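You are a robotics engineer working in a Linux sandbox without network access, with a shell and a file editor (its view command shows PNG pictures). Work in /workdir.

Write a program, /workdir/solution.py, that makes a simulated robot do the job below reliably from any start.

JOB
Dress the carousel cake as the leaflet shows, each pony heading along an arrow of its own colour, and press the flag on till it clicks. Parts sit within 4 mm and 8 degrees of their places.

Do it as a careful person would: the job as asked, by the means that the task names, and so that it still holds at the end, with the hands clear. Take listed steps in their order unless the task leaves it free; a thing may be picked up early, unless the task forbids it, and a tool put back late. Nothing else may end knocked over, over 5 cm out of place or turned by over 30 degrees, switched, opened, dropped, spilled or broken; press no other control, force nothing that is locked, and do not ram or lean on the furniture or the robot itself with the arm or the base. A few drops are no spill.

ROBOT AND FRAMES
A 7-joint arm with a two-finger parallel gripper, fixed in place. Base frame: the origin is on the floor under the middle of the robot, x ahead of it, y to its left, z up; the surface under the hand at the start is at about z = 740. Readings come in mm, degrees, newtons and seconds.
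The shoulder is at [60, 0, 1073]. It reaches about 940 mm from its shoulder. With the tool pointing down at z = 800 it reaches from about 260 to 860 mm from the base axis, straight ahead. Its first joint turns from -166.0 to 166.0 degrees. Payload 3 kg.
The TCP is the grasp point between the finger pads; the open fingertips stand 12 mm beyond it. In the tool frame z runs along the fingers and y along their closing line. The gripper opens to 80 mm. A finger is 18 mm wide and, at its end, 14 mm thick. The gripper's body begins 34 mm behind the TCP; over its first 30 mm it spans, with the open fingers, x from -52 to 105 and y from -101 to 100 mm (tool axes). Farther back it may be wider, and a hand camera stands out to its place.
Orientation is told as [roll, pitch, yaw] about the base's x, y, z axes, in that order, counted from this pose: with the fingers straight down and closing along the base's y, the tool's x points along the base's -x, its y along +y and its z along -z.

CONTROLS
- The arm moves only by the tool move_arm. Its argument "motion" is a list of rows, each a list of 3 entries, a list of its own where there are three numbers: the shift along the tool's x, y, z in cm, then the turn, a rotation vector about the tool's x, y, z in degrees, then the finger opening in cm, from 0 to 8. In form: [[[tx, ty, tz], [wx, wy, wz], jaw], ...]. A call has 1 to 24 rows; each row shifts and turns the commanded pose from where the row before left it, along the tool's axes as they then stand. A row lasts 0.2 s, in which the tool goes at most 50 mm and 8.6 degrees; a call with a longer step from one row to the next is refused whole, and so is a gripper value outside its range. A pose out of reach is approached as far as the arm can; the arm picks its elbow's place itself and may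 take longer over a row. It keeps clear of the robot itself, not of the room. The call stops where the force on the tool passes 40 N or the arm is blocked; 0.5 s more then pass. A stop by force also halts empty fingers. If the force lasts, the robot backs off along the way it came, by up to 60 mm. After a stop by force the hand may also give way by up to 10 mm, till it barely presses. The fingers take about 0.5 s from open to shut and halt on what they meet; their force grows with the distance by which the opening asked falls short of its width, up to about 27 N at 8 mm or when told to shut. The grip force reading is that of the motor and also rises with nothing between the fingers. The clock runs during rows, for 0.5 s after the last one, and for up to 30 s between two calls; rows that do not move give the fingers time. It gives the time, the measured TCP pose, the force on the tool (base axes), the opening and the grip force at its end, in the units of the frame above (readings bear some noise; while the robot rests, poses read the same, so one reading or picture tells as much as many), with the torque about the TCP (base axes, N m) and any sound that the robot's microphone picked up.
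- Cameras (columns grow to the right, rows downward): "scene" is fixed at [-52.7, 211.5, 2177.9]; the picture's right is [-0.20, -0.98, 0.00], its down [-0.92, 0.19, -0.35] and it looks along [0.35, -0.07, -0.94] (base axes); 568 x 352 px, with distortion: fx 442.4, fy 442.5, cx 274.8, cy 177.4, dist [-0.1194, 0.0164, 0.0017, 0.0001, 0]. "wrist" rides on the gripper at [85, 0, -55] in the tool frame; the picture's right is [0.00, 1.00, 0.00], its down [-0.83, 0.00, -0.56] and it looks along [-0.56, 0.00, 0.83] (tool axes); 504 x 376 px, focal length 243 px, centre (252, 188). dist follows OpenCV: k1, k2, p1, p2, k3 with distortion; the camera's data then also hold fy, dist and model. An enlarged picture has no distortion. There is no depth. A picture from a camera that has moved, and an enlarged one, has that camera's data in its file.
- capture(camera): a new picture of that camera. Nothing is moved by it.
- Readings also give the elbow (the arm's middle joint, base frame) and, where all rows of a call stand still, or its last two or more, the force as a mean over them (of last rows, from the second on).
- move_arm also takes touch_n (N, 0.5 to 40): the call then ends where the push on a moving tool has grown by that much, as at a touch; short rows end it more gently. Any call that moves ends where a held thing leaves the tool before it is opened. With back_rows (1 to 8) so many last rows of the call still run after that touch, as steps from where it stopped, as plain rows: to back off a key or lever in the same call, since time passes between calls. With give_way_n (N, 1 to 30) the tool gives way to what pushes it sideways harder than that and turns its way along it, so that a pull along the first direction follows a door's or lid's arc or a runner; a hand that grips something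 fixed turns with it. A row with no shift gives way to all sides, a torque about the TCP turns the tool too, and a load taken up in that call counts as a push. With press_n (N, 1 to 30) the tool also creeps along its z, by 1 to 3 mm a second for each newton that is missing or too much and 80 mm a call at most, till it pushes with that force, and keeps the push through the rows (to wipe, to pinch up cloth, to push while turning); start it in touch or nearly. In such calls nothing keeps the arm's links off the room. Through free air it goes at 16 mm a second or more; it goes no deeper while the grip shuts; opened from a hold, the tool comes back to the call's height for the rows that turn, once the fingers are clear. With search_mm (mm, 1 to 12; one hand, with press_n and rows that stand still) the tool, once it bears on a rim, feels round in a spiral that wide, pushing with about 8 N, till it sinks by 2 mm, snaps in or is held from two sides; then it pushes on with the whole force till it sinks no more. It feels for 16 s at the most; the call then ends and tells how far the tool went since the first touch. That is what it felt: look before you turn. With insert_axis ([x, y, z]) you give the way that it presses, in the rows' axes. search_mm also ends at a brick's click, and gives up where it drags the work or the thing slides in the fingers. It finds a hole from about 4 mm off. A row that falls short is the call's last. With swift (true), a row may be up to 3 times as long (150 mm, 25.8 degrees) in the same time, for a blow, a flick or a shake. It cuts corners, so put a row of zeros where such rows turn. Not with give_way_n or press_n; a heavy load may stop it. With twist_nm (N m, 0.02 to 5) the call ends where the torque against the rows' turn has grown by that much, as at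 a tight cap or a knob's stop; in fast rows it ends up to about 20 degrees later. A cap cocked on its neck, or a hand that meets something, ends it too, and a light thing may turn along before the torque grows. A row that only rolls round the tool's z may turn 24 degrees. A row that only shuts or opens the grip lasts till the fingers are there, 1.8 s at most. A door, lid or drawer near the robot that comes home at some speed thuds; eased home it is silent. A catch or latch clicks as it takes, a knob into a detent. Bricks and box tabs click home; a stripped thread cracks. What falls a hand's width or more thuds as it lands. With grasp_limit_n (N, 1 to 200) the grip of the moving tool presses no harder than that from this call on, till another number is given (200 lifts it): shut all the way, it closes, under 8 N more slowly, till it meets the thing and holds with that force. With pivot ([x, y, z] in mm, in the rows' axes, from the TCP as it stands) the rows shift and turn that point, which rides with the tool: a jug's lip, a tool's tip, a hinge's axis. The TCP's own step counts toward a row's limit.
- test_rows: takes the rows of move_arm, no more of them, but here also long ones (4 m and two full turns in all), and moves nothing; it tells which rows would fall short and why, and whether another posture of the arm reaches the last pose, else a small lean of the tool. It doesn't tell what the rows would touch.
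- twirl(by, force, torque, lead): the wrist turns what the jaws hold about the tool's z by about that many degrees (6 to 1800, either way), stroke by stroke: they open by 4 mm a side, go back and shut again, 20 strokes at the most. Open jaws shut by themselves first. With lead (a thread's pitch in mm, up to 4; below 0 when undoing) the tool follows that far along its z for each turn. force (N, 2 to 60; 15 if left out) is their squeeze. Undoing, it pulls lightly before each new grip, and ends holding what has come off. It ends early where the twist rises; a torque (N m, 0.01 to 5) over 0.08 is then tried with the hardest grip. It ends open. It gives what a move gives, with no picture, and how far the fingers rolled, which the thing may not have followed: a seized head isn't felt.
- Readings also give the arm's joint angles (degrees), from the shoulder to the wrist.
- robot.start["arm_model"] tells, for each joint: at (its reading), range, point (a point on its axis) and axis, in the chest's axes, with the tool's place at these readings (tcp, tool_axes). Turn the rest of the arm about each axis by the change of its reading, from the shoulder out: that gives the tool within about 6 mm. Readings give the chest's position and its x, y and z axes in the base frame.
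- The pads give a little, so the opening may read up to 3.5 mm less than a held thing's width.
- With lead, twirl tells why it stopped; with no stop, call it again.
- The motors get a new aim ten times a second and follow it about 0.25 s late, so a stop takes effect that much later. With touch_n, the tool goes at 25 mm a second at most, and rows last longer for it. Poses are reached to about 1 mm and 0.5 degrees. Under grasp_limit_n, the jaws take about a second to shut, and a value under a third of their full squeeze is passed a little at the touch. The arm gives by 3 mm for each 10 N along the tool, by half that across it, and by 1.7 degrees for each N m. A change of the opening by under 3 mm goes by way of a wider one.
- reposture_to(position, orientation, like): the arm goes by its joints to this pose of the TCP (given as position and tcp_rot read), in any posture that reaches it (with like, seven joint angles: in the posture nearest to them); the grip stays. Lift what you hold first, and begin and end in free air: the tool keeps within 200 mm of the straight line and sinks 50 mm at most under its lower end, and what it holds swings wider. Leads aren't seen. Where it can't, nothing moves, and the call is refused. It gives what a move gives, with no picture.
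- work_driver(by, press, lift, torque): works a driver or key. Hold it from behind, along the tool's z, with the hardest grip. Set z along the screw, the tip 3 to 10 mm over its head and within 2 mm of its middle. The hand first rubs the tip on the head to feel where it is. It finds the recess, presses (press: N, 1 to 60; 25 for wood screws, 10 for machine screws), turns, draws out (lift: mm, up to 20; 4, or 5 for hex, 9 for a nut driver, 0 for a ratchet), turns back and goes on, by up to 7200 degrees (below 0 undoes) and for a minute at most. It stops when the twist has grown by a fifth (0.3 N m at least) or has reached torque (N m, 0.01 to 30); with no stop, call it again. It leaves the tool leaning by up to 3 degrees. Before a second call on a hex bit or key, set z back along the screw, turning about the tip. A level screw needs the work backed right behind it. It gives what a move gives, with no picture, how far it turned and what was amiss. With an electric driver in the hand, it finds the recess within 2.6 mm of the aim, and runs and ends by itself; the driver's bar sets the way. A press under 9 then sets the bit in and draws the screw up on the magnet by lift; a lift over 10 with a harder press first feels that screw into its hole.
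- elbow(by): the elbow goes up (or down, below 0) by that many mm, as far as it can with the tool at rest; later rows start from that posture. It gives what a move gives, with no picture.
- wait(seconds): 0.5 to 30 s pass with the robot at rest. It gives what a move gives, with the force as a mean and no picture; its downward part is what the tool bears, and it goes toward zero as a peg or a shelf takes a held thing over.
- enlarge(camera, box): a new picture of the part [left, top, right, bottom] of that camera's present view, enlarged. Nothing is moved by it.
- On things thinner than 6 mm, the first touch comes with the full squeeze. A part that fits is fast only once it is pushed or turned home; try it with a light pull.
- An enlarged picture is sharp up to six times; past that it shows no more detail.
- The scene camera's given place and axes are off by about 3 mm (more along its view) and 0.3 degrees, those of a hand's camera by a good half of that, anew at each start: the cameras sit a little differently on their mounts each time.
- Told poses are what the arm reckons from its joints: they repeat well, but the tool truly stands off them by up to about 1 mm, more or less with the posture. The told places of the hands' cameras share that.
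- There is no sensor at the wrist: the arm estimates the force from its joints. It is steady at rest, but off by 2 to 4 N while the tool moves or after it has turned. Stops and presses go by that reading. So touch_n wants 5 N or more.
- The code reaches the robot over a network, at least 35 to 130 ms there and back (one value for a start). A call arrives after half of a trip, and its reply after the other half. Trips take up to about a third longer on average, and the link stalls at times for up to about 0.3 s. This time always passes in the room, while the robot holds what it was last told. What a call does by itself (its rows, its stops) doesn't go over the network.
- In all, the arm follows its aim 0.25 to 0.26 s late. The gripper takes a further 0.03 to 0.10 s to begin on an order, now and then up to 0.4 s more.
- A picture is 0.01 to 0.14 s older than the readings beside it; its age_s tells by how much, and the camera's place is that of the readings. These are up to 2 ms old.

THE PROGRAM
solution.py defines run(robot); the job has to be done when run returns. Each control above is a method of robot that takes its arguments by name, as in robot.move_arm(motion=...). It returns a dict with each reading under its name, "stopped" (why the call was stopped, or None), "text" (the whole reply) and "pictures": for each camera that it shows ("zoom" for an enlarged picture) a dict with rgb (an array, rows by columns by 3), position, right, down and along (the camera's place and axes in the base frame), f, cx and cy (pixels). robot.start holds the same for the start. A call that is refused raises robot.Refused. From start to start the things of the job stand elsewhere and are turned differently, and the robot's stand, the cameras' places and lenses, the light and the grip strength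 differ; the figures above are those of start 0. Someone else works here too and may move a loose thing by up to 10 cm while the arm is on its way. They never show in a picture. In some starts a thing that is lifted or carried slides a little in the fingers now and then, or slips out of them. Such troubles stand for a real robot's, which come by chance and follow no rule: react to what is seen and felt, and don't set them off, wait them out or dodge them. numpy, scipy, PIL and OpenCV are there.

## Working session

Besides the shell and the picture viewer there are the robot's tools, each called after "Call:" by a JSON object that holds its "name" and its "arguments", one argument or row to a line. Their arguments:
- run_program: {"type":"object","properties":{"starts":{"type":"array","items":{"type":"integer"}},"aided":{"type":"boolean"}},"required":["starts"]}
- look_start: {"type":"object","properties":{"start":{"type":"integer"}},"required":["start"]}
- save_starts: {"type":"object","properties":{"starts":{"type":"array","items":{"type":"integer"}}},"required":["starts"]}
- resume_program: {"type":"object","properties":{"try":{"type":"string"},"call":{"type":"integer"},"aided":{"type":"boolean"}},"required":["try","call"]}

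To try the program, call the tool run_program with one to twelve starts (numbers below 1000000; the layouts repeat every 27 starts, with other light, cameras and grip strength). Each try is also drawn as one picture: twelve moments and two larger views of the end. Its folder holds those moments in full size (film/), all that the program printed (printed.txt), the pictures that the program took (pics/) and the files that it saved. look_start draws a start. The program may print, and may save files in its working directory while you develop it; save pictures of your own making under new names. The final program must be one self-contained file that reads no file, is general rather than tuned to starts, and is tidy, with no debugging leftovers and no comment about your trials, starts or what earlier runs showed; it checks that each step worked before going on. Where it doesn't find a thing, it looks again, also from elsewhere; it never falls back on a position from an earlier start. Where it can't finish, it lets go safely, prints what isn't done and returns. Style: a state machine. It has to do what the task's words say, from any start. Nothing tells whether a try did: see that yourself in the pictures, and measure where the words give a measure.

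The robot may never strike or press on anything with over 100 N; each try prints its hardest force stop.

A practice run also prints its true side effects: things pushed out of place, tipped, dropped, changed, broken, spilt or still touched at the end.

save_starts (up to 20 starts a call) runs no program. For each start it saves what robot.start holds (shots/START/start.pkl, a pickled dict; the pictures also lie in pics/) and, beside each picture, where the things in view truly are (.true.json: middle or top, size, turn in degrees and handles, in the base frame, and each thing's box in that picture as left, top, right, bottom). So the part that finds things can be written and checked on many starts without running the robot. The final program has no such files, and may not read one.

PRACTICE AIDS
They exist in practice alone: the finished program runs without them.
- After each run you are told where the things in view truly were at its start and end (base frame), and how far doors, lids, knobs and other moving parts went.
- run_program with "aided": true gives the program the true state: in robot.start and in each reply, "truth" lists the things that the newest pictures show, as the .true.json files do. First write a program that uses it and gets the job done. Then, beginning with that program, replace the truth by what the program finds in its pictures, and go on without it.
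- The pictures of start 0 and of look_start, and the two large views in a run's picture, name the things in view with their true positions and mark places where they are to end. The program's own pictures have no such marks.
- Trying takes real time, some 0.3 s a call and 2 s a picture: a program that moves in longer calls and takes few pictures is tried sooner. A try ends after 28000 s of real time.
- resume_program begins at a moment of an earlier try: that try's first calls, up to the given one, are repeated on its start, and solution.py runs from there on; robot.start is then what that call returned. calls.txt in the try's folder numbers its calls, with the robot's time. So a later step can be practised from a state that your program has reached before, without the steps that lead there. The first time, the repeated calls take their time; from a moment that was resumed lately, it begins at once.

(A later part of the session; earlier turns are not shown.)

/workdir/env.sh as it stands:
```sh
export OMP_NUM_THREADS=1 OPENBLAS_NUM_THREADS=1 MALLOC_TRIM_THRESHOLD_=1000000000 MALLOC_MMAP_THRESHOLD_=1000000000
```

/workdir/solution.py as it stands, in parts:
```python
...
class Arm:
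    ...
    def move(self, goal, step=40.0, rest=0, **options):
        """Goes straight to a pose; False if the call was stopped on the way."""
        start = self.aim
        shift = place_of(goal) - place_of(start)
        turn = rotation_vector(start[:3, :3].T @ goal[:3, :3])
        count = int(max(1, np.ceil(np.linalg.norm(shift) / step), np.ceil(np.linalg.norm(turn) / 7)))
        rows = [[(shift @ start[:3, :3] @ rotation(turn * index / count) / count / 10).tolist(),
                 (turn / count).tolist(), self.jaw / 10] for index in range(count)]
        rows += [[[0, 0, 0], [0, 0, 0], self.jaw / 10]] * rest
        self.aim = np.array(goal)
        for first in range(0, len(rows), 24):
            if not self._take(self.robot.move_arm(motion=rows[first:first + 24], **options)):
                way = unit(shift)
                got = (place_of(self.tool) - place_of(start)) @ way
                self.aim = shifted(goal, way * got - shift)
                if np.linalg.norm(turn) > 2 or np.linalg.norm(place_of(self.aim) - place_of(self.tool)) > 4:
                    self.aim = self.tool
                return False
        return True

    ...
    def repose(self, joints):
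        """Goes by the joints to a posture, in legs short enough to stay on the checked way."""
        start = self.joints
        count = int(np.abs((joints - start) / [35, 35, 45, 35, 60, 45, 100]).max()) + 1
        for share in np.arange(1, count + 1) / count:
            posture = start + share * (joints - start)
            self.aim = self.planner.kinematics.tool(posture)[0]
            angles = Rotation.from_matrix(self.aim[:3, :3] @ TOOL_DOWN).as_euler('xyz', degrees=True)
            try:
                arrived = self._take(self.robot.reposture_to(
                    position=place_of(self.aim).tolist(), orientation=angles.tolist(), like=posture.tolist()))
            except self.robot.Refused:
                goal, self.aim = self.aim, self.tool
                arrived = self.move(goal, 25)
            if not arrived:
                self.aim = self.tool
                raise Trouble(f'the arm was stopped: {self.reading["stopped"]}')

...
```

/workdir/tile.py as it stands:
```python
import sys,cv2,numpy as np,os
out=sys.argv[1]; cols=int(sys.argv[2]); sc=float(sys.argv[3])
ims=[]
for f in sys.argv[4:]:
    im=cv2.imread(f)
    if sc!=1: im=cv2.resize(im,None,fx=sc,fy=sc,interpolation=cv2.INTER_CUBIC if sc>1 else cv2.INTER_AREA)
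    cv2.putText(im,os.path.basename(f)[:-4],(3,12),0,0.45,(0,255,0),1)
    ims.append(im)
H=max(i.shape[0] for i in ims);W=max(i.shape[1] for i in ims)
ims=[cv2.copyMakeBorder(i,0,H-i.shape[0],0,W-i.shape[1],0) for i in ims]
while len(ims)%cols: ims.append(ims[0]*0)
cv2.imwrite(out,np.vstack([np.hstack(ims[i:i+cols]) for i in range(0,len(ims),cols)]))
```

Call:
{"name": "run_program", "arguments": {
  "starts": [164,165,166,167,168,169,170,171,172,173,174,181]
}}

```text
start 164: the program ran to its end; ended at 836 s after 398 calls; force stops 0; side effects: none; picture: runs/033_start164/film.png
truly, at the start (base frame, mm): iced cake middle [415.0, 325.0, 791.0], turned -90.0 degrees; pink pony biscuit middle [330.0, 710.0, 782.0], turned -90.0 degrees; blue pony biscuit middle [410.0, 623.0, 782.0], turned -90.0 degrees; yellow pony biscuit middle [490.0, 710.0, 782.0], turned 90.0 degrees; pink pony biscuit middle [490.0, 623.0, 782.0], turned 90.0 degrees; blue pony biscuit middle [410.0, 710.0, 782.0], turned -90.0 degrees; yellow pony biscuit middle [330.0, 623.0, 782.0], turned -90.0 degrees; candy stick middle [330.0, 550.0, 819.0], turned -90.0 degrees; candy stick middle [410.0, 550.0, 819.0], turned -90.0 degrees; candy stick middle [490.0, 550.0, 819.0], turned -90.0 degrees; candy stick middle [330.0, 495.0, 819.0], turned -90.0 degrees; candy stick middle [410.0, 495.0, 819.0], turned -90.0 degrees; candy stick middle [490.0, 495.0, 819.0], turned -90.0 degrees; centre pole middle [502.0, 143.0, 863.0], turned -90.0 degrees; striped canopy middle [432.0, -56.0, 788.0], turned 65.0 degrees; wooden bead middle [384.0, 112.0, 762.0], turned -108.0 degrees
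truly, at the end (base frame, mm): iced cake middle [415.0, 325.0, 791.0], turned -90.0 degrees; pink pony biscuit middle [303.0, 678.0, 763.0], turned 3.0 degrees; blue pony biscuit middle [344.0, 326.0, 846.0], turned -90.0 degrees; yellow pony biscuit middle [450.0, 386.0, 846.0], turned 150.0 degrees; pink pony biscuit middle [380.0, 386.0, 846.0], turned -150.0 degrees; blue pony biscuit middle [485.0, 326.0, 846.0], turned 90.0 degrees; yellow pony biscuit middle [380.0, 265.0, 846.0], turned -30.0 degrees; candy stick middle [330.0, 550.0, 819.0], turned -90.0 degrees; candy stick middle [410.0, 550.0, 819.0], turned -90.0 degrees; candy stick middle [490.0, 550.0, 819.0], turned -90.0 degrees; candy stick middle [329.0, 494.0, 819.0], turned -90.0 degrees; candy stick middle [410.0, 495.0, 819.0], turned -90.0 degrees; candy stick middle [490.0, 495.0, 819.0], turned -90.0 degrees; centre pole middle [415.0, 325.0, 915.0], turned -90.0 degrees; striped canopy middle [432.0, -56.0, 788.0], turned 65.0 degrees; wooden bead middle [384.0, 112.0, 762.0], turned -108.0 degrees
LIFT, pink pony: the part has slid too far to be carried
The pink pony stopped 34 mm short of its seat.
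The pink pony stopped 31 mm short of its seat.
INSERT, pink pony: the part does not go into its seat
APPROACH, pink pony: the part is not where it was seen
A pony was not found.
Not done: canopy, stick, stick, stick, stick, stick, stick, pink pony, bead, flag.

start 165: the program ran to its end; ended at 787 s after 443 calls; force stops 0; side effects: none; picture: runs/033_start165/film.png
truly, at the start (base frame, mm): iced cake middle [415.0, 175.0, 791.0], turned -90.0 degrees; pink pony biscuit middle [330.0, 560.0, 782.0], turned -90.0 degrees; blue pony biscuit middle [410.0, 473.0, 782.0], turned -90.0 degrees; yellow pony biscuit middle [490.0, 560.0, 782.0], turned 90.0 degrees; pink pony biscuit middle [490.0, 473.0, 782.0], turned 90.0 degrees; blue pony biscuit middle [410.0, 560.0, 782.0], turned -90.0 degrees; yellow pony biscuit middle [330.0, 473.0, 782.0], turned -90.0 degrees; candy stick middle [330.0, 400.0, 819.0], turned -90.0 degrees; candy stick middle [410.0, 400.0, 819.0], turned -90.0 degrees; candy stick middle [490.0, 400.0, 819.0], turned -90.0 degrees; candy stick middle [330.0, 345.0, 819.0], turned -90.0 degrees; candy stick middle [410.0, 345.0, 819.0], turned -90.0 degrees; candy stick middle [490.0, 345.0, 819.0], turned -90.0 degrees; centre pole middle [502.0, -7.0, 863.0], turned -90.0 degrees; striped canopy middle [406.0, -176.0, 788.0], turned -168.0 degrees; wooden bead middle [541.0, -36.0, 762.0], turned 9.0 degrees
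truly, at the end (base frame, mm): iced cake middle [415.0, 175.0, 791.0], turned -90.0 degrees; pink pony biscuit middle [381.0, 235.0, 846.0], turned -150.0 degrees; blue pony biscuit middle [345.0, 176.0, 846.0], turned -90.0 degrees; yellow pony biscuit middle [380.0, 114.0, 846.0], turned -30.0 degrees; pink pony biscuit middle [450.0, 115.0, 846.0], turned 30.0 degrees; candy stick middle [354.0, 210.0, 871.0], turned -94.0 degrees; candy stick middle [415.0, 105.0, 871.0], turned -125.0 degrees; candy stick middle [355.0, 140.0, 871.0], turned -123.0 degrees; striped canopy middle [415.0, 176.0, 958.0], turned -150.0 degrees; wooden bead middle [415.0, 176.0, 1004.0], turned -36.0 degrees; pennant flag middle [415.0, 160.0, 1049.0], turned -90.0 degrees
The carousel is dressed and the flag has clicked.

start 166: the program ran to its end; ended at 741 s after 419 calls; force stops 0; side effects: none; picture: runs/033_start166/film.png
truly, at the start (base frame, mm): iced cake middle [417.0, -382.0, 791.0], turned -135.0 degrees; pink pony biscuit middle [629.0, -49.0, 782.0], turned -135.0 degrees; blue pony biscuit middle [624.0, -168.0, 782.0], turned -135.0 degrees; yellow pony biscuit middle [742.0, -163.0, 782.0], turned 45.0 degrees; pink pony biscuit middle [681.0, -224.0, 782.0], turned 45.0 degrees; blue pony biscuit middle [686.0, -106.0, 782.0], turned -135.0 degrees; yellow pony biscuit middle [568.0, -111.0, 782.0], turned -135.0 degrees; candy stick middle [516.0, -163.0, 819.0], turned -135.0 degrees; candy stick middle [573.0, -219.0, 819.0], turned -135.0 degrees; candy stick middle [629.0, -276.0, 819.0], turned -135.0 degrees; candy stick middle [477.0, -202.0, 819.0], turned -135.0 degrees; candy stick middle [534.0, -258.0, 819.0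], turned -135.0 degrees; candy stick middle [590.0, -315.0, 819.0], turned -135.0 degrees; centre pole middle [350.0, -572.0, 863.0], turned -135.0 degrees; striped canopy middle [123.0, -658.0, 788.0], turned 170.0 degrees; wooden bead middle [581.0, -465.0, 750.0], turned -21.0 degrees
truly, at the end (base frame, mm): iced cake middle [417.0, -382.0, 791.0], turned -135.0 degrees; pink pony biscuit middle [435.0, -314.0, 846.0], turned 165.0 degrees; blue pony biscuit middle [367.0, -333.0, 846.0], turned -135.0 degrees; pink pony biscuit middle [399.0, -450.0, 846.0], turned -15.0 degrees; blue pony biscuit middle [467.0, -431.0, 846.0], turned 45.0 degrees; yellow pony biscuit middle [349.0, -400.0, 846.0], turned -75.0 degrees; candy stick middle [399.0, -315.0, 871.0], turned -165.0 degrees; candy stick middle [350.0, -364.0, 871.0], turned -166.0 degrees; candy stick middle [368.0, -431.0, 871.0], turned -166.0 degrees; centre pole middle [417.0, -382.0, 915.0], turned -120.0 degrees; striped canopy middle [417.0, -382.0, 958.0], turned -135.0 degrees; wooden bead middle [416.0, -382.0, 1004.0], turned -21.0 degrees; pennant flag middle [406.0, -393.0, 1049.0], turned -135.0 degrees
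The carousel is dressed and the flag has clicked.

start 167: the program ran to its end; ended at 966 s after 528 calls; force stops 0; side effects: none; picture: runs/033_start167/film.png
truly, at the start (base frame, mm): iced cake middle [515.0, 225.0, 791.0], turned -90.0 degrees; pink pony biscuit middle [430.0, 610.0, 782.0], turned -90.0 degrees; blue pony biscuit middle [510.0, 523.0, 782.0], turned -90.0 degrees; yellow pony biscuit middle [590.0, 610.0, 782.0], turned 90.0 degrees; pink pony biscuit middle [590.0, 523.0, 782.0], turned 90.0 degrees; blue pony biscuit middle [510.0, 610.0, 782.0], turned -90.0 degrees; yellow pony biscuit middle [430.0, 523.0, 782.0], turned -90.0 degrees; candy stick middle [430.0, 450.0, 819.0], turned -90.0 degrees; candy stick middle [510.0, 450.0, 819.0], turned -90.0 degrees; candy stick middle [590.0, 450.0, 819.0], turned -90.0 degrees; candy stick middle [430.0, 395.0, 819.0], turned -90.0 degrees; candy stick middle [510.0, 395.0, 819.0], turned -90.0 degrees; candy stick middle [590.0, 395.0, 819.0], turned -90.0 degrees; centre pole middle [602.0, 43.0, 863.0], turned -90.0 degrees; striped canopy middle [488.0, -165.0, 788.0], turned 170.0 degrees; wooden bead middle [383.0, 12.0, 762.0], turned 152.0 degrees
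truly, at the end (base frame, mm): iced cake middle [515.0, 225.0, 791.0], turned -90.0 degrees; pink pony biscuit middle [480.0, 285.0, 846.0], turned -150.0 degrees; blue pony biscuit middle [445.0, 225.0, 846.0], turned -90.0 degrees; yellow pony biscuit middle [480.0, 164.0, 846.0], turned -30.0 degrees; candy stick middle [454.0, 260.0, 871.0], turned -91.0 degrees; candy stick middle [454.0, 190.0, 871.0], turned -92.0 degrees; striped canopy middle [514.0, 225.0, 958.0], turned -150.0 degrees; wooden bead middle [515.0, 225.0, 1004.0], turned 128.0 degrees; pennant flag middle [515.0, 210.0, 1049.0], turned -91.0 degrees
AIM, yellow pony: the part has tipped too far in the fingers
The pink pony stopped 11 mm short of its seat.
LIFT, stick: the part has slid too far to be carried
The carousel is dressed and the flag has clicked.

start 168: the program ran to its end; ended at 918 s after 497 calls; force stops 0; side effects: none; picture: runs/033_start168/film.png
truly, at the start (base frame, mm): iced cake middle [465.0, 225.0, 791.0], turned -90.0 degrees; pink pony biscuit middle [380.0, 610.0, 782.0], turned -90.0 degrees; blue pony biscuit middle [460.0, 523.0, 782.0], turned -90.0 degrees; yellow pony biscuit middle [540.0, 610.0, 782.0], turned 90.0 degrees; pink pony biscuit middle [540.0, 523.0, 782.0], turned 90.0 degrees; blue pony biscuit middle [460.0, 610.0, 782.0], turned -90.0 degrees; yellow pony biscuit middle [380.0, 523.0, 782.0], turned -90.0 degrees; candy stick middle [380.0, 450.0, 819.0], turned -90.0 degrees; candy stick middle [460.0, 450.0, 819.0], turned -90.0 degrees; candy stick middle [540.0, 450.0, 819.0], turned -90.0 degrees; candy stick middle [380.0, 395.0, 819.0], turned -90.0 degrees; candy stick middle [460.0, 395.0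, 819.0], turned -90.0 degrees; candy stick middle [540.0, 395.0, 819.0], turned -90.0 degrees; centre pole middle [552.0, 43.0, 863.0], turned -90.0 degrees; striped canopy middle [475.0, -151.0, 788.0], turned -5.0 degrees; wooden bead middle [367.0, 84.0, 762.0], turned 177.0 degrees
truly, at the end (base frame, mm): iced cake middle [465.0, 225.0, 791.0], turned -90.0 degrees; pink pony biscuit middle [430.0, 286.0, 846.0], turned -150.0 degrees; blue pony biscuit middle [396.0, 225.0, 846.0], turned -90.0 degrees; yellow pony biscuit middle [430.0, 164.0, 846.0], turned -30.0 degrees; candy stick middle [405.0, 260.0, 871.0], turned -91.0 degrees; candy stick middle [404.0, 191.0, 871.0], turned -121.0 degrees; striped canopy middle [465.0, 226.0, 958.0], turned 90.0 degrees; wooden bead middle [466.0, 225.0, 1004.0], turned -175.0 degrees; pennant flag middle [466.0, 210.0, 1049.0], turned -90.0 degrees
The pink pony stopped 7 mm short of its seat.
The pink pony stopped 7 mm short of its seat.
INSERT, pink pony: the part does not go into its seat
The pink pony stopped 8 mm short of its seat.
The carousel is dressed and the flag has clicked.

start 169: the program ran to its end; ended at 719 s after 421 calls; force stops 0; side effects: none; picture: runs/033_start169/film.png
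truly, at the start (base frame, mm): iced cake middle [465.0, 175.0, 791.0], turned -90.0 degrees; pink pony biscuit middle [380.0, 560.0, 782.0], turned -90.0 degrees; blue pony biscuit middle [460.0, 473.0, 782.0], turned -90.0 degrees; yellow pony biscuit middle [540.0, 560.0, 782.0], turned 90.0 degrees; pink pony biscuit middle [540.0, 473.0, 782.0], turned 90.0 degrees; blue pony biscuit middle [460.0, 560.0, 782.0], turned -90.0 degrees; yellow pony biscuit middle [380.0, 473.0, 782.0], turned -90.0 degrees; candy stick middle [380.0, 400.0, 819.0], turned -90.0 degrees; candy stick middle [460.0, 400.0, 819.0], turned -90.0 degrees; candy stick middle [540.0, 400.0, 819.0], turned -90.0 degrees; candy stick middle [380.0, 345.0, 819.0], turned -90.0 degrees; candy stick middle [460.0, 345.0, 819.0], turned -90.0 degrees; candy stick middle [540.0, 345.0, 819.0], turned -90.0 degrees; centre pole middle [552.0, -7.0, 863.0], turned -90.0 degrees; striped canopy middle [482.0, -203.0, 788.0], turned 75.0 degrees; wooden bead middle [330.0, -65.0, 762.0], turned -87.0 degrees
truly, at the end (base frame, mm): iced cake middle [465.0, 175.0, 791.0], turned -90.0 degrees; pink pony biscuit middle [430.0, 235.0, 846.0], turned -150.0 degrees; blue pony biscuit middle [395.0, 174.0, 846.0], turned -90.0 degrees; yellow pony biscuit middle [430.0, 115.0, 846.0], turned -30.0 degrees; candy stick middle [404.0, 210.0, 871.0], turned -92.0 degrees; candy stick middle [404.0, 140.0, 871.0], turned -92.0 degrees; striped canopy middle [465.0, 174.0, 958.0], turned 90.0 degrees; wooden bead middle [465.0, 175.0, 1004.0], turned -97.0 degrees; pennant flag middle [466.0, 160.0, 1049.0], turned -90.0 degrees
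The carousel is dressed and the flag has clicked.

start 170: the program ran to its end; ended at 821 s after 450 calls; force stops 0; side effects: none; picture: runs/033_start170/film.png
truly, at the start (base frame, mm): iced cake middle [505.0, 217.0, 791.0], turned -90.0 degrees; pink pony biscuit middle [419.0, 602.0, 782.0], turned -90.0 degrees; blue pony biscuit middle [499.0, 515.0, 782.0], turned -90.0 degrees; yellow pony biscuit middle [579.0, 602.0, 782.0], turned 90.0 degrees; pink pony biscuit middle [579.0, 515.0, 782.0], turned 90.0 degrees; blue pony biscuit middle [499.0, 602.0, 782.0], turned -90.0 degrees; yellow pony biscuit middle [419.0, 515.0, 782.0], turned -90.0 degrees; candy stick middle [419.0, 442.0, 819.0], turned -90.0 degrees; candy stick middle [499.0, 442.0, 819.0], turned -90.0 degrees; candy stick middle [579.0, 442.0, 819.0], turned -90.0 degrees; candy stick middle [419.0, 387.0, 819.0], turned -90.0 degrees; candy stick middle [499.0, 387.0, 819.0], turned -90.0 degrees; candy stick middle [579.0, 387.0, 819.0], turned -90.0 degrees; centre pole middle [592.0, 35.0, 863.0], turned -90.0 degrees; striped canopy middle [453.0, -148.0, 788.0], turned -76.0 degrees; wooden bead middle [362.0, 9.0, 762.0], turned -18.0 degrees
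truly, at the end (base frame, mm): iced cake middle [505.0, 217.0, 791.0], turned -90.0 degrees; pink pony biscuit middle [469.0, 277.0, 846.0], turned -150.0 degrees; blue pony biscuit middle [435.0, 217.0, 846.0], turned -90.0 degrees; yellow pony biscuit middle [470.0, 157.0, 846.0], turned -30.0 degrees; candy stick middle [445.0, 182.0, 871.0], turned -121.0 degrees; candy stick middle [444.0, 252.0, 871.0], turned -92.0 degrees; striped canopy middle [505.0, 217.0, 958.0], turned -30.0 degrees; wooden bead middle [505.0, 218.0, 1004.0], turned -50.0 degrees; pennant flag middle [504.0, 202.0, 1049.0], turned -96.0 degrees
The carousel is dressed and the flag has clicked.

start 171: the program ran to its end; ended at 763 s after 440 calls; force stops 0; side effects: none; picture: runs/033_start171/film.png
truly, at the start (base frame, mm): iced cake middle [311.0, 417.0, 791.0], turned -45.0 degrees; pink pony biscuit middle [-21.0, 629.0, 782.0], turned -45.0 degrees; blue pony biscuit middle [97.0, 624.0, 782.0], turned -45.0 degrees; yellow pony biscuit middle [92.0, 742.0, 782.0], turned 135.0 degrees; pink pony biscuit middle [154.0, 681.0, 782.0], turned 135.0 degrees; blue pony biscuit middle [36.0, 686.0, 782.0], turned -45.0 degrees; yellow pony biscuit middle [40.0, 568.0, 782.0], turned -45.0 degrees; candy stick middle [92.0, 516.0, 819.0], turned -45.0 degrees; candy stick middle [149.0, 573.0, 819.0], turned -45.0 degrees; candy stick middle [205.0, 629.0, 819.0], turned -45.0 degrees; candy stick middle [131.0, 477.0, 819.0], turned -45.0 degrees; candy stick middle [188.0, 534.0, 819.0], turned -45.0 degrees; candy stick middle [244.0, 590.0, 819.0], turned -45.0 degrees; centre pole middle [501.0, 350.0, 863.0], turned -45.0 degrees; striped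 canopy middle [562.0, 228.0, 788.0], turned -134.0 degrees; wooden bead middle [442.0, 175.0, 762.0], turned -122.0 degrees
truly, at the end (base frame, mm): iced cake middle [311.0, 417.0, 791.0], turned -45.0 degrees; pink pony biscuit middle [243.0, 436.0, 846.0], turned -105.0 degrees; pink pony biscuit middle [379.0, 399.0, 846.0], turned 75.0 degrees; blue pony biscuit middle [262.0, 367.0, 846.0], turned -45.0 degrees; yellow pony biscuit middle [329.0, 349.0, 846.0], turned 15.0 degrees; candy stick middle [379.0, 435.0, 871.0], turned -87.0 degrees; candy stick middle [243.0, 398.0, 871.0], turned -78.0 degrees; candy stick middle [294.0, 349.0, 871.0], turned -79.0 degrees; candy stick middle [361.0, 368.0, 871.0], turned -77.0 degrees; centre pole middle [312.0, 417.0, 915.0], turned -30.0 degrees; striped canopy middle [312.0, 416.0, 958.0], turned -105.0 degrees; wooden bead middle [311.0, 417.0, 1004.0], turned -96.0 degrees; pennant flag middle [322.0, 406.0, 1049.0], turned -45.0 degrees
The carousel is dressed and the flag has clicked.

start 172: the program ran to its end; ended at 811 s after 446 calls; force stops 0; side effects: none; picture: runs/033_start172/film.png
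truly, at the start (base frame, mm): iced cake middle [346.0, 453.0, 791.0], turned -45.0 degrees; pink pony biscuit middle [14.0, 665.0, 782.0], turned -45.0 degrees; blue pony biscuit middle [132.0, 660.0, 782.0], turned -45.0 degrees; yellow pony biscuit middle [127.0, 778.0, 782.0], turned 135.0 degrees; pink pony biscuit middle [189.0, 716.0, 782.0], turned 135.0 degrees; blue pony biscuit middle [71.0, 721.0, 782.0], turned -45.0 degrees; yellow pony biscuit middle [76.0, 603.0, 782.0], turned -45.0 degrees; candy stick middle [127.0, 552.0, 819.0], turned -45.0 degrees; candy stick middle [184.0, 608.0, 819.0], turned -45.0 degrees; candy stick middle [240.0, 665.0, 819.0], turned -45.0 degrees; candy stick middle [166.0, 513.0, 819.0], turned -45.0 degrees; candy stick middle [223.0, 569.0, 819.0], turned -45.0 degrees; candy stick middle [279.0, 626.0, 819.0], turned -45.0 degrees; centre pole middle [537.0, 385.0, 863.0], turned -45.0 degrees; striped canopy middle [590.0, 167.0, 788.0], turned 54.0 degrees; wooden bead middle [425.0, 619.0, 750.0], turned -102.0 degrees
truly, at the end (base frame, mm): iced cake middle [346.0, 453.0, 791.0], turned -45.0 degrees; pink pony biscuit middle [279.0, 470.0, 846.0], turned -105.0 degrees; blue pony biscuit middle [396.0, 502.0, 846.0], turned 135.0 degrees; pink pony biscuit middle [414.0, 435.0, 846.0], turned 75.0 degrees; blue pony biscuit middle [298.0, 403.0, 846.0], turned -45.0 degrees; yellow pony biscuit middle [365.0, 385.0, 846.0], turned 15.0 degrees; candy stick middle [396.0, 403.0, 871.0], turned -77.0 degrees; candy stick middle [279.0, 435.0, 871.0], turned -47.0 degrees; candy stick middle [328.0, 385.0, 871.0], turned -77.0 degrees; centre pole middle [346.0, 453.0, 915.0], turned -30.0 degrees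; striped canopy middle [346.0, 453.0, 958.0], turned 75.0 degrees; wooden bead middle [347.0, 453.0, 1004.0], turned -114.0 degrees; pennant flag middle [357.0, 442.0, 1049.0], turned -45.0 degrees
The carousel is dressed and the flag has clicked.

start 173: the program ran to its end; ended at 764 s after 419 calls; force stops 0; side effects: none; picture: runs/033_start173/film.png
truly, at the start (base frame, mm): iced cake middle [565.0, 25.0, 791.0], turned -90.0 degrees; pink pony biscuit middle [480.0, 410.0, 782.0], turned -90.0 degrees; blue pony biscuit middle [560.0, 323.0, 782.0], turned -90.0 degrees; yellow pony biscuit middle [640.0, 410.0, 782.0], turned 90.0 degrees; pink pony biscuit middle [640.0, 323.0, 782.0], turned 90.0 degrees; blue pony biscuit middle [560.0, 410.0, 782.0], turned -90.0 degrees; yellow pony biscuit middle [480.0, 323.0, 782.0], turned -90.0 degrees; candy stick middle [480.0, 250.0, 819.0], turned -90.0 degrees; candy stick middle [560.0, 250.0, 819.0], turned -90.0 degrees; candy stick middle [640.0, 250.0, 819.0], turned -90.0 degrees; candy stick middle [480.0, 195.0, 819.0], turned -90.0 degrees; candy stick middle [560.0, 195.0, 819.0], turned -90.0 degrees; candy stick middle [640.0, 195.0, 819.0], turned -90.0 degrees; centre pole middle [652.0, -157.0, 863.0], turned -90.0 degrees; striped canopy middle [521.0, -289.0, 788.0], turned -94.0 degrees; wooden bead middle [436.0, -122.0, 762.0], turned -39.0 degrees
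truly, at the end (base frame, mm): iced cake middle [565.0, 25.0, 791.0], turned -90.0 degrees; pink pony biscuit middle [531.0, 86.0, 846.0], turned -150.0 degrees; blue pony biscuit middle [495.0, 25.0, 846.0], turned -90.0 degrees; yellow pony biscuit middle [529.0, -36.0, 846.0], turned -30.0 degrees; candy stick middle [505.0, 60.0, 871.0], turned -121.0 degrees; candy stick middle [505.0, -10.0, 871.0], turned -122.0 degrees; striped canopy middle [565.0, 25.0, 958.0], turned -90.0 degrees; wooden bead middle [565.0, 24.0, 1004.0], turned 8.0 degrees; pennant flag middle [565.0, 10.0, 1049.0], turned -90.0 degrees
The carousel is dressed and the flag has clicked.

start 174: the program ran to its end; ended at 840 s after 447 calls; force stops 0; side effects: none; picture: runs/033_start174/film.png
truly, at the start (base frame, mm): iced cake middle [311.0, 488.0, 791.0], turned -45.0 degrees; pink pony biscuit middle [-21.0, 700.0, 782.0], turned -45.0 degrees; blue pony biscuit middle [97.0, 695.0, 782.0], turned -45.0 degrees; yellow pony biscuit middle [92.0, 813.0, 782.0], turned 135.0 degrees; pink pony biscuit middle [154.0, 752.0, 782.0], turned 135.0 degrees; blue pony biscuit middle [36.0, 757.0, 782.0], turned -45.0 degrees; yellow pony biscuit middle [40.0, 639.0, 782.0], turned -45.0 degrees; candy stick middle [92.0, 587.0, 819.0], turned -45.0 degrees; candy stick middle [149.0, 643.0, 819.0], turned -45.0 degrees; candy stick middle [205.0, 700.0, 819.0], turned -45.0 degrees; candy stick middle [131.0, 548.0, 819.0], turned -45.0 degrees; candy stick middle [188.0, 605.0, 819.0], turned -45.0 degrees; candy stick middle [244.0, 661.0, 819.0], turned -45.0 degrees; centre pole middle [501.0, 421.0, 863.0], turned -45.0 degrees; striped canopy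 middle [566.0, 276.0, 788.0], turned -45.0 degrees; wooden bead middle [428.0, 216.0, 762.0], turned 52.0 degrees
truly, at the end (base frame, mm): iced cake middle [311.0, 488.0, 791.0], turned -45.0 degrees; pink pony biscuit middle [244.0, 507.0, 846.0], turned -105.0 degrees; pink pony biscuit middle [379.0, 470.0, 846.0], turned 75.0 degrees; blue pony biscuit middle [261.0, 438.0, 846.0], turned -45.0 degrees; yellow pony biscuit middle [329.0, 420.0, 846.0], turned 15.0 degrees; candy stick middle [243.0, 470.0, 871.0], turned -45.0 degrees; candy stick middle [361.0, 439.0, 871.0], turned -46.0 degrees; candy stick middle [293.0, 420.0, 871.0], turned -76.0 degrees; candy stick middle [378.0, 506.0, 871.0], turned -47.0 degrees; centre pole middle [311.0, 488.0, 915.0], turned -30.0 degrees; striped canopy middle [311.0, 488.0, 958.0], turned -45.0 degrees; wooden bead middle [312.0, 488.0, 1004.0], turned 65.0 degrees; pennant flag middle [322.0, 477.0, 1049.0], turned -45.0 degrees
The carousel is dressed and the flag has clicked.

start 181: the program ran to its end; ended at 955 s after 512 calls; force stops 0; side effects: none; picture: runs/033_start181/film.png
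truly, at the start (base frame, mm): iced cake middle [347.0, 523.0, 791.0], turned -45.0 degrees; pink pony biscuit middle [14.0, 735.0, 782.0], turned -45.0 degrees; blue pony biscuit middle [132.0, 730.0, 782.0], turned -45.0 degrees; yellow pony biscuit middle [127.0, 849.0, 782.0], turned 135.0 degrees; pink pony biscuit middle [189.0, 787.0, 782.0], turned 135.0 degrees; blue pony biscuit middle [71.0, 792.0, 782.0], turned -45.0 degrees; yellow pony biscuit middle [76.0, 674.0, 782.0], turned -45.0 degrees; candy stick middle [127.0, 622.0, 819.0], turned -45.0 degrees; candy stick middle [184.0, 679.0, 819.0], turned -45.0 degrees; candy stick middle [241.0, 735.0, 819.0], turned -45.0 degrees; candy stick middle [166.0, 583.0, 819.0], turned -45.0 degrees; candy stick middle [223.0, 640.0, 819.0], turned -45.0 degrees; candy stick middle [279.0, 696.0, 819.0], turned -45.0 degrees; centre pole middle [537.0, 456.0, 863.0], turned -45.0 degrees; striped canopy middle [586.0, 258.0, 788.0], turned 157.0 degrees; wooden bead middle [547.0, 498.0, 762.0], turned 115.0 degrees
truly, at the end (base frame, mm): iced cake middle [347.0, 523.0, 791.0], turned -45.0 degrees; pink pony biscuit middle [414.0, 505.0, 846.0], turned 75.0 degrees; blue pony biscuit middle [396.0, 572.0, 846.0], turned 135.0 degrees; yellow pony biscuit middle [329.0, 591.0, 846.0], turned -165.0 degrees; pink pony biscuit middle [279.0, 542.0, 846.0], turned -105.0 degrees; blue pony biscuit middle [297.0, 473.0, 846.0], turned -45.0 degrees; yellow pony biscuit middle [364.0, 455.0, 846.0], turned 15.0 degrees; candy stick middle [328.0, 456.0, 871.0], turned -47.0 degrees; candy stick middle [396.0, 473.0, 871.0], turned -75.0 degrees; candy stick middle [414.0, 542.0, 871.0], turned -47.0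 degrees; candy stick middle [297.0, 573.0, 871.0], turned -48.0 degrees; candy stick middle [279.0, 505.0, 871.0], turned -77.0 degrees; candy stick middle [365.0, 591.0, 871.0], turned -75.0 degrees; centre pole middle [347.0, 523.0, 915.0], turned -30.0 degrees; striped canopy middle [347.0, 522.0, 958.0], turned -165.0 degrees; wooden bead middle [348.0, 523.0, 1004.0], turned 98.0 degrees
LIFT, blue pony: the part has slid too far to be carried
The carousel is dressed and the flag has clicked.
```

```bash
cd /workdir; . ./env.sh; cp solution.py good_033.py; tail -n +255 runs/033_start164/calls.txt | head -110 | sed 's/reposture_to/R/; s/move_arm/m/; s/ s / /' | tr '\n' ';'; ls runs/033_start164/pics/*.png | tail -62 | xargs -n1 basename | tr '\n' ' '
```

```text
255 520.1 m;256 522.1 m;257 523.3 m;258 523.4 enlarge;259 525.7 m;260 527.0 m;261 529.8 R;262 532.6 R;263 534.5 m;264 534.6 enlarge;265 537.0 m;266 538.4 m;267 539.5 m;268 540.7 m;269 542.5 m;270 542.6 enlarge;271 550.6 R;272 552.3 R;273 553.7 m;274 553.8 enlarge;275 560.5 enlarge;276 562.0 m;277 563.1 m;278 564.9 m;279 566.3 m;280 567.5 m;281 567.5 enlarge;282 569.7 m;283 573.9 m;284 576.8 R;285 579.5 R;286 582.3 R;287 583.4 m;288 583.5 enlarge;289 585.9 m;290 587.1 m;291 588.3 m;292 589.5 m;293 591.2 m;294 591.3 enlarge;295 601.5 R;296 603.0 m;297 603.1 enlarge;298 614.0 m;299 615.0 m;300 616.8 m;301 618.3 m;302 619.5 m;303 619.6 enlarge;304 621.8 m;305 623.3 m;306 626.1 R;307 628.8 R;308 630.0 m;309 630.1 enlarge;310 632.4 m;311 633.6 m;312 634.7 m;313 635.9 m;314 637.7 m;315 637.8 enlarge;316 648.6 R;317 650.1 R;318 651.6 R;319 653.2 R;320 654.5 m;321 654.6 enlarge;322 664.1 enlarge;323 665.6 m;324 666.6 m;325 669.1 m;326 670.5 m;327 671.6 m;328 671.7 enlarge;329 674.0 m;330 676.9 m;331 678.4 R;332 680.0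 R;333 681.5 R;334 683.4 m;335 683.5 enlarge;336 686.2 m;337 686.3 enlarge;338 687.8 capture;339 689.0 m;340 691.3 R;341 693.4 R;342 694.8 m;343 694.9 capture;344 694.9 enlarge;345 696.7 R;346 696.8 capture;347 696.9 enlarge;348 698.8 R;349 698.9 capture;350 699.0 enlarge;351 700.9 R;352 702.4 R;353 702.5 capture;354 702.6 enlarge;355 704.0 R;356 704.1 capture;357 704.2 enlarge;358 733.6 R;359 735.1 R;360 736.6 R;361 736.6 capture;362 736.7 enlarge;363 739.7 R;364 741.6 R;203_zoom.png 209_zoom.png 210_zoom.png 217_zoom.png 223_zoom.png 230_zoom.png 233_zoom.png 241_zoom.png 247_zoom.png 254_zoom.png 259_zoom.png 260_zoom.png 267_zoom.png 273_zoom.png 280_zoom.png 284_zoom.png 292_zoom.png 298_zoom.png 304_zoom.png 309_zoom.png 310_zoom.png 316_zoom.png 324_zoom.png 330_zoom.png 333_zoom.png 340_zoom.png 346_zoom.png 352_zoom.png 359_zoom.png 360_zoom.png 366_zoom.png 374_zoom.png 376_zoom.png 377_wrist.png 382_wrist.png 383_zoom.png 385_wrist.png 386_zoom.png 388_wrist.png 389_zoom.png 392_wrist.png 393_zoom.png 395_wrist.png 396_zoom.png 401_wrist.png 402_zoom.png 405_wrist.png 406_zoom.png 409_wrist.png 410_zoom.png 413_wrist.png 414_zoom.png 416_wrist.png 417_zoom.png 422_wrist.png 423_zoom.png 426_wrist.png 427_zoom.png 430_wrist.png 431_zoom.png 436_wrist.png 437_zoom.png 
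```

View /workdir/runs/033_start181/film.png

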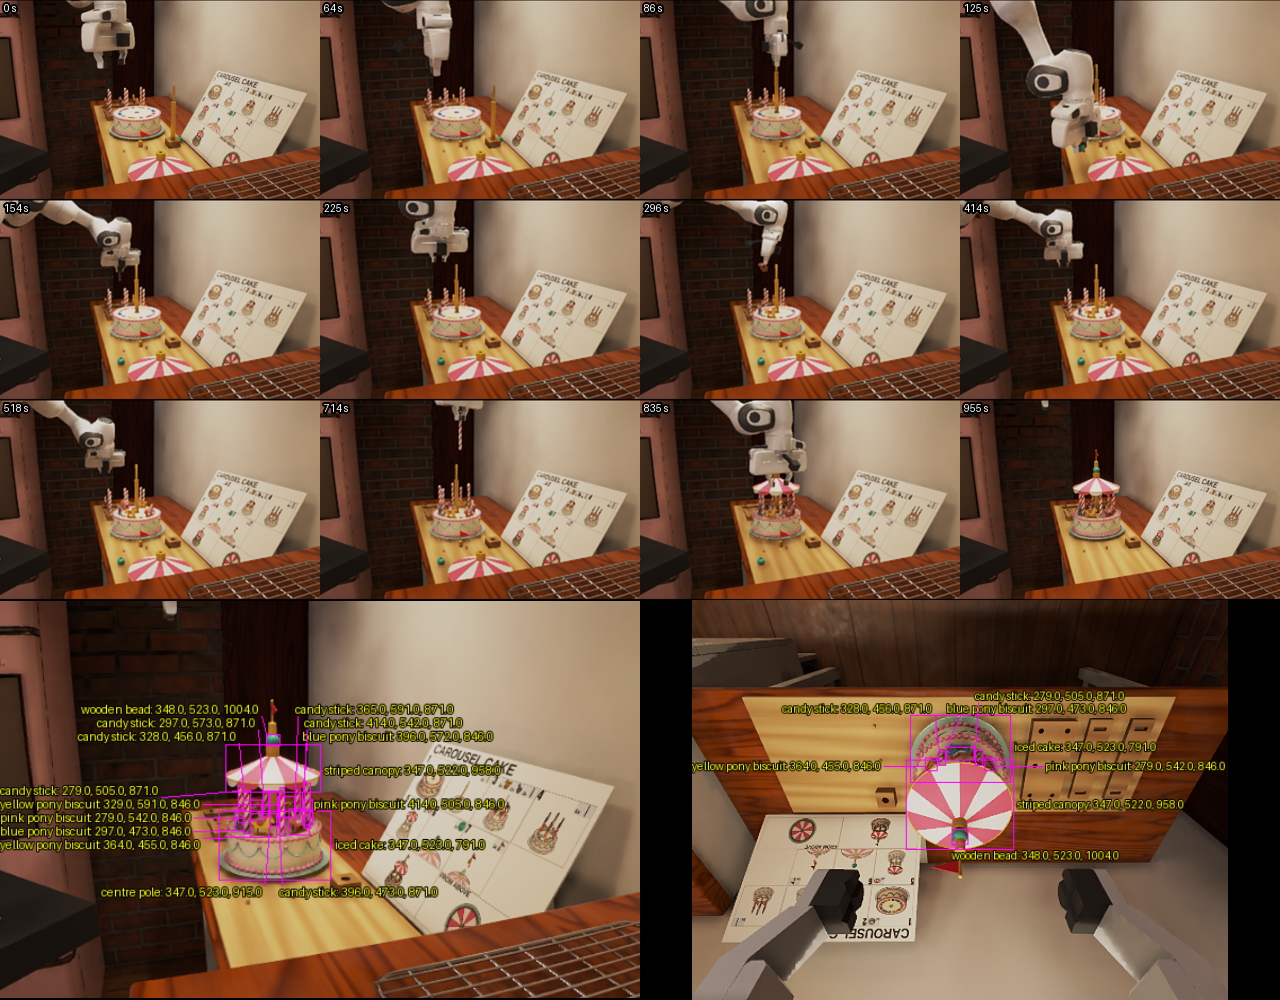

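```bash
cd /workdir; . ./env.sh; P=runs/033_start164/pics; python tile.py pics/s.png 7 0.45 $(ls $P/*.png | awk -F/ '{n=substr($NF,1,3)+0; if (n>=95 && n<=378) print}'); sed -n 80,255p runs/033_start164/calls.txt | sed 's/reposture_to/R/; s/move_arm/m/; s/enlarge/E/; s/ [0-9.]* s //' | tr '\n' ' '
```

```text
80m 81E 82E 83m 84m 85m 86m 87m 88E 89m 90m 91R 92R 93R 94m 95E 96m 97m 98m 99m 100m 101E 102R 103R 104R 105R 106m 107E 108E 109m 110m 111m 112m 113m 114E 115m 116m 117R 118R 119R 120R 121m 122E 123m 124m 125m 126m 127m 128E 129R 130m 131E 132m 133m 134m 135E 136m 137m 138m 139E 140m 141m 142m 143m 144m 145m 146R 147R 148R 149R 150m 151capture 152E 153R 154capture 155E 156R 157capture 158E 159R 160R 161capture 162E 163R 164capture 165E 166m 167R 168R 169R 170m 171E 172m 173m 174m 175m 176m 177E 178R 179R 180R 181m 182E 183E 184m 185m 186m 187m 188m 189E 190m 191m 192R 193R 194m 195E 196m 197m 198m 199m 200m 201E 202R 203m 204E 205m 206m 207m 208m 209m 210m 211E 212m 213m 214R 215R 216m 217E 218m 219m 220m 221m 222m 223E 224R 225R 226R 227m 228E 229E 230m 231m 232m 233m 234m 235E 236m 237m 238R 239R 240m 241E 242m 243m 244m 245m 246m 247E 248R 249R 250m 251E 252m 253m 254m 255m 
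```

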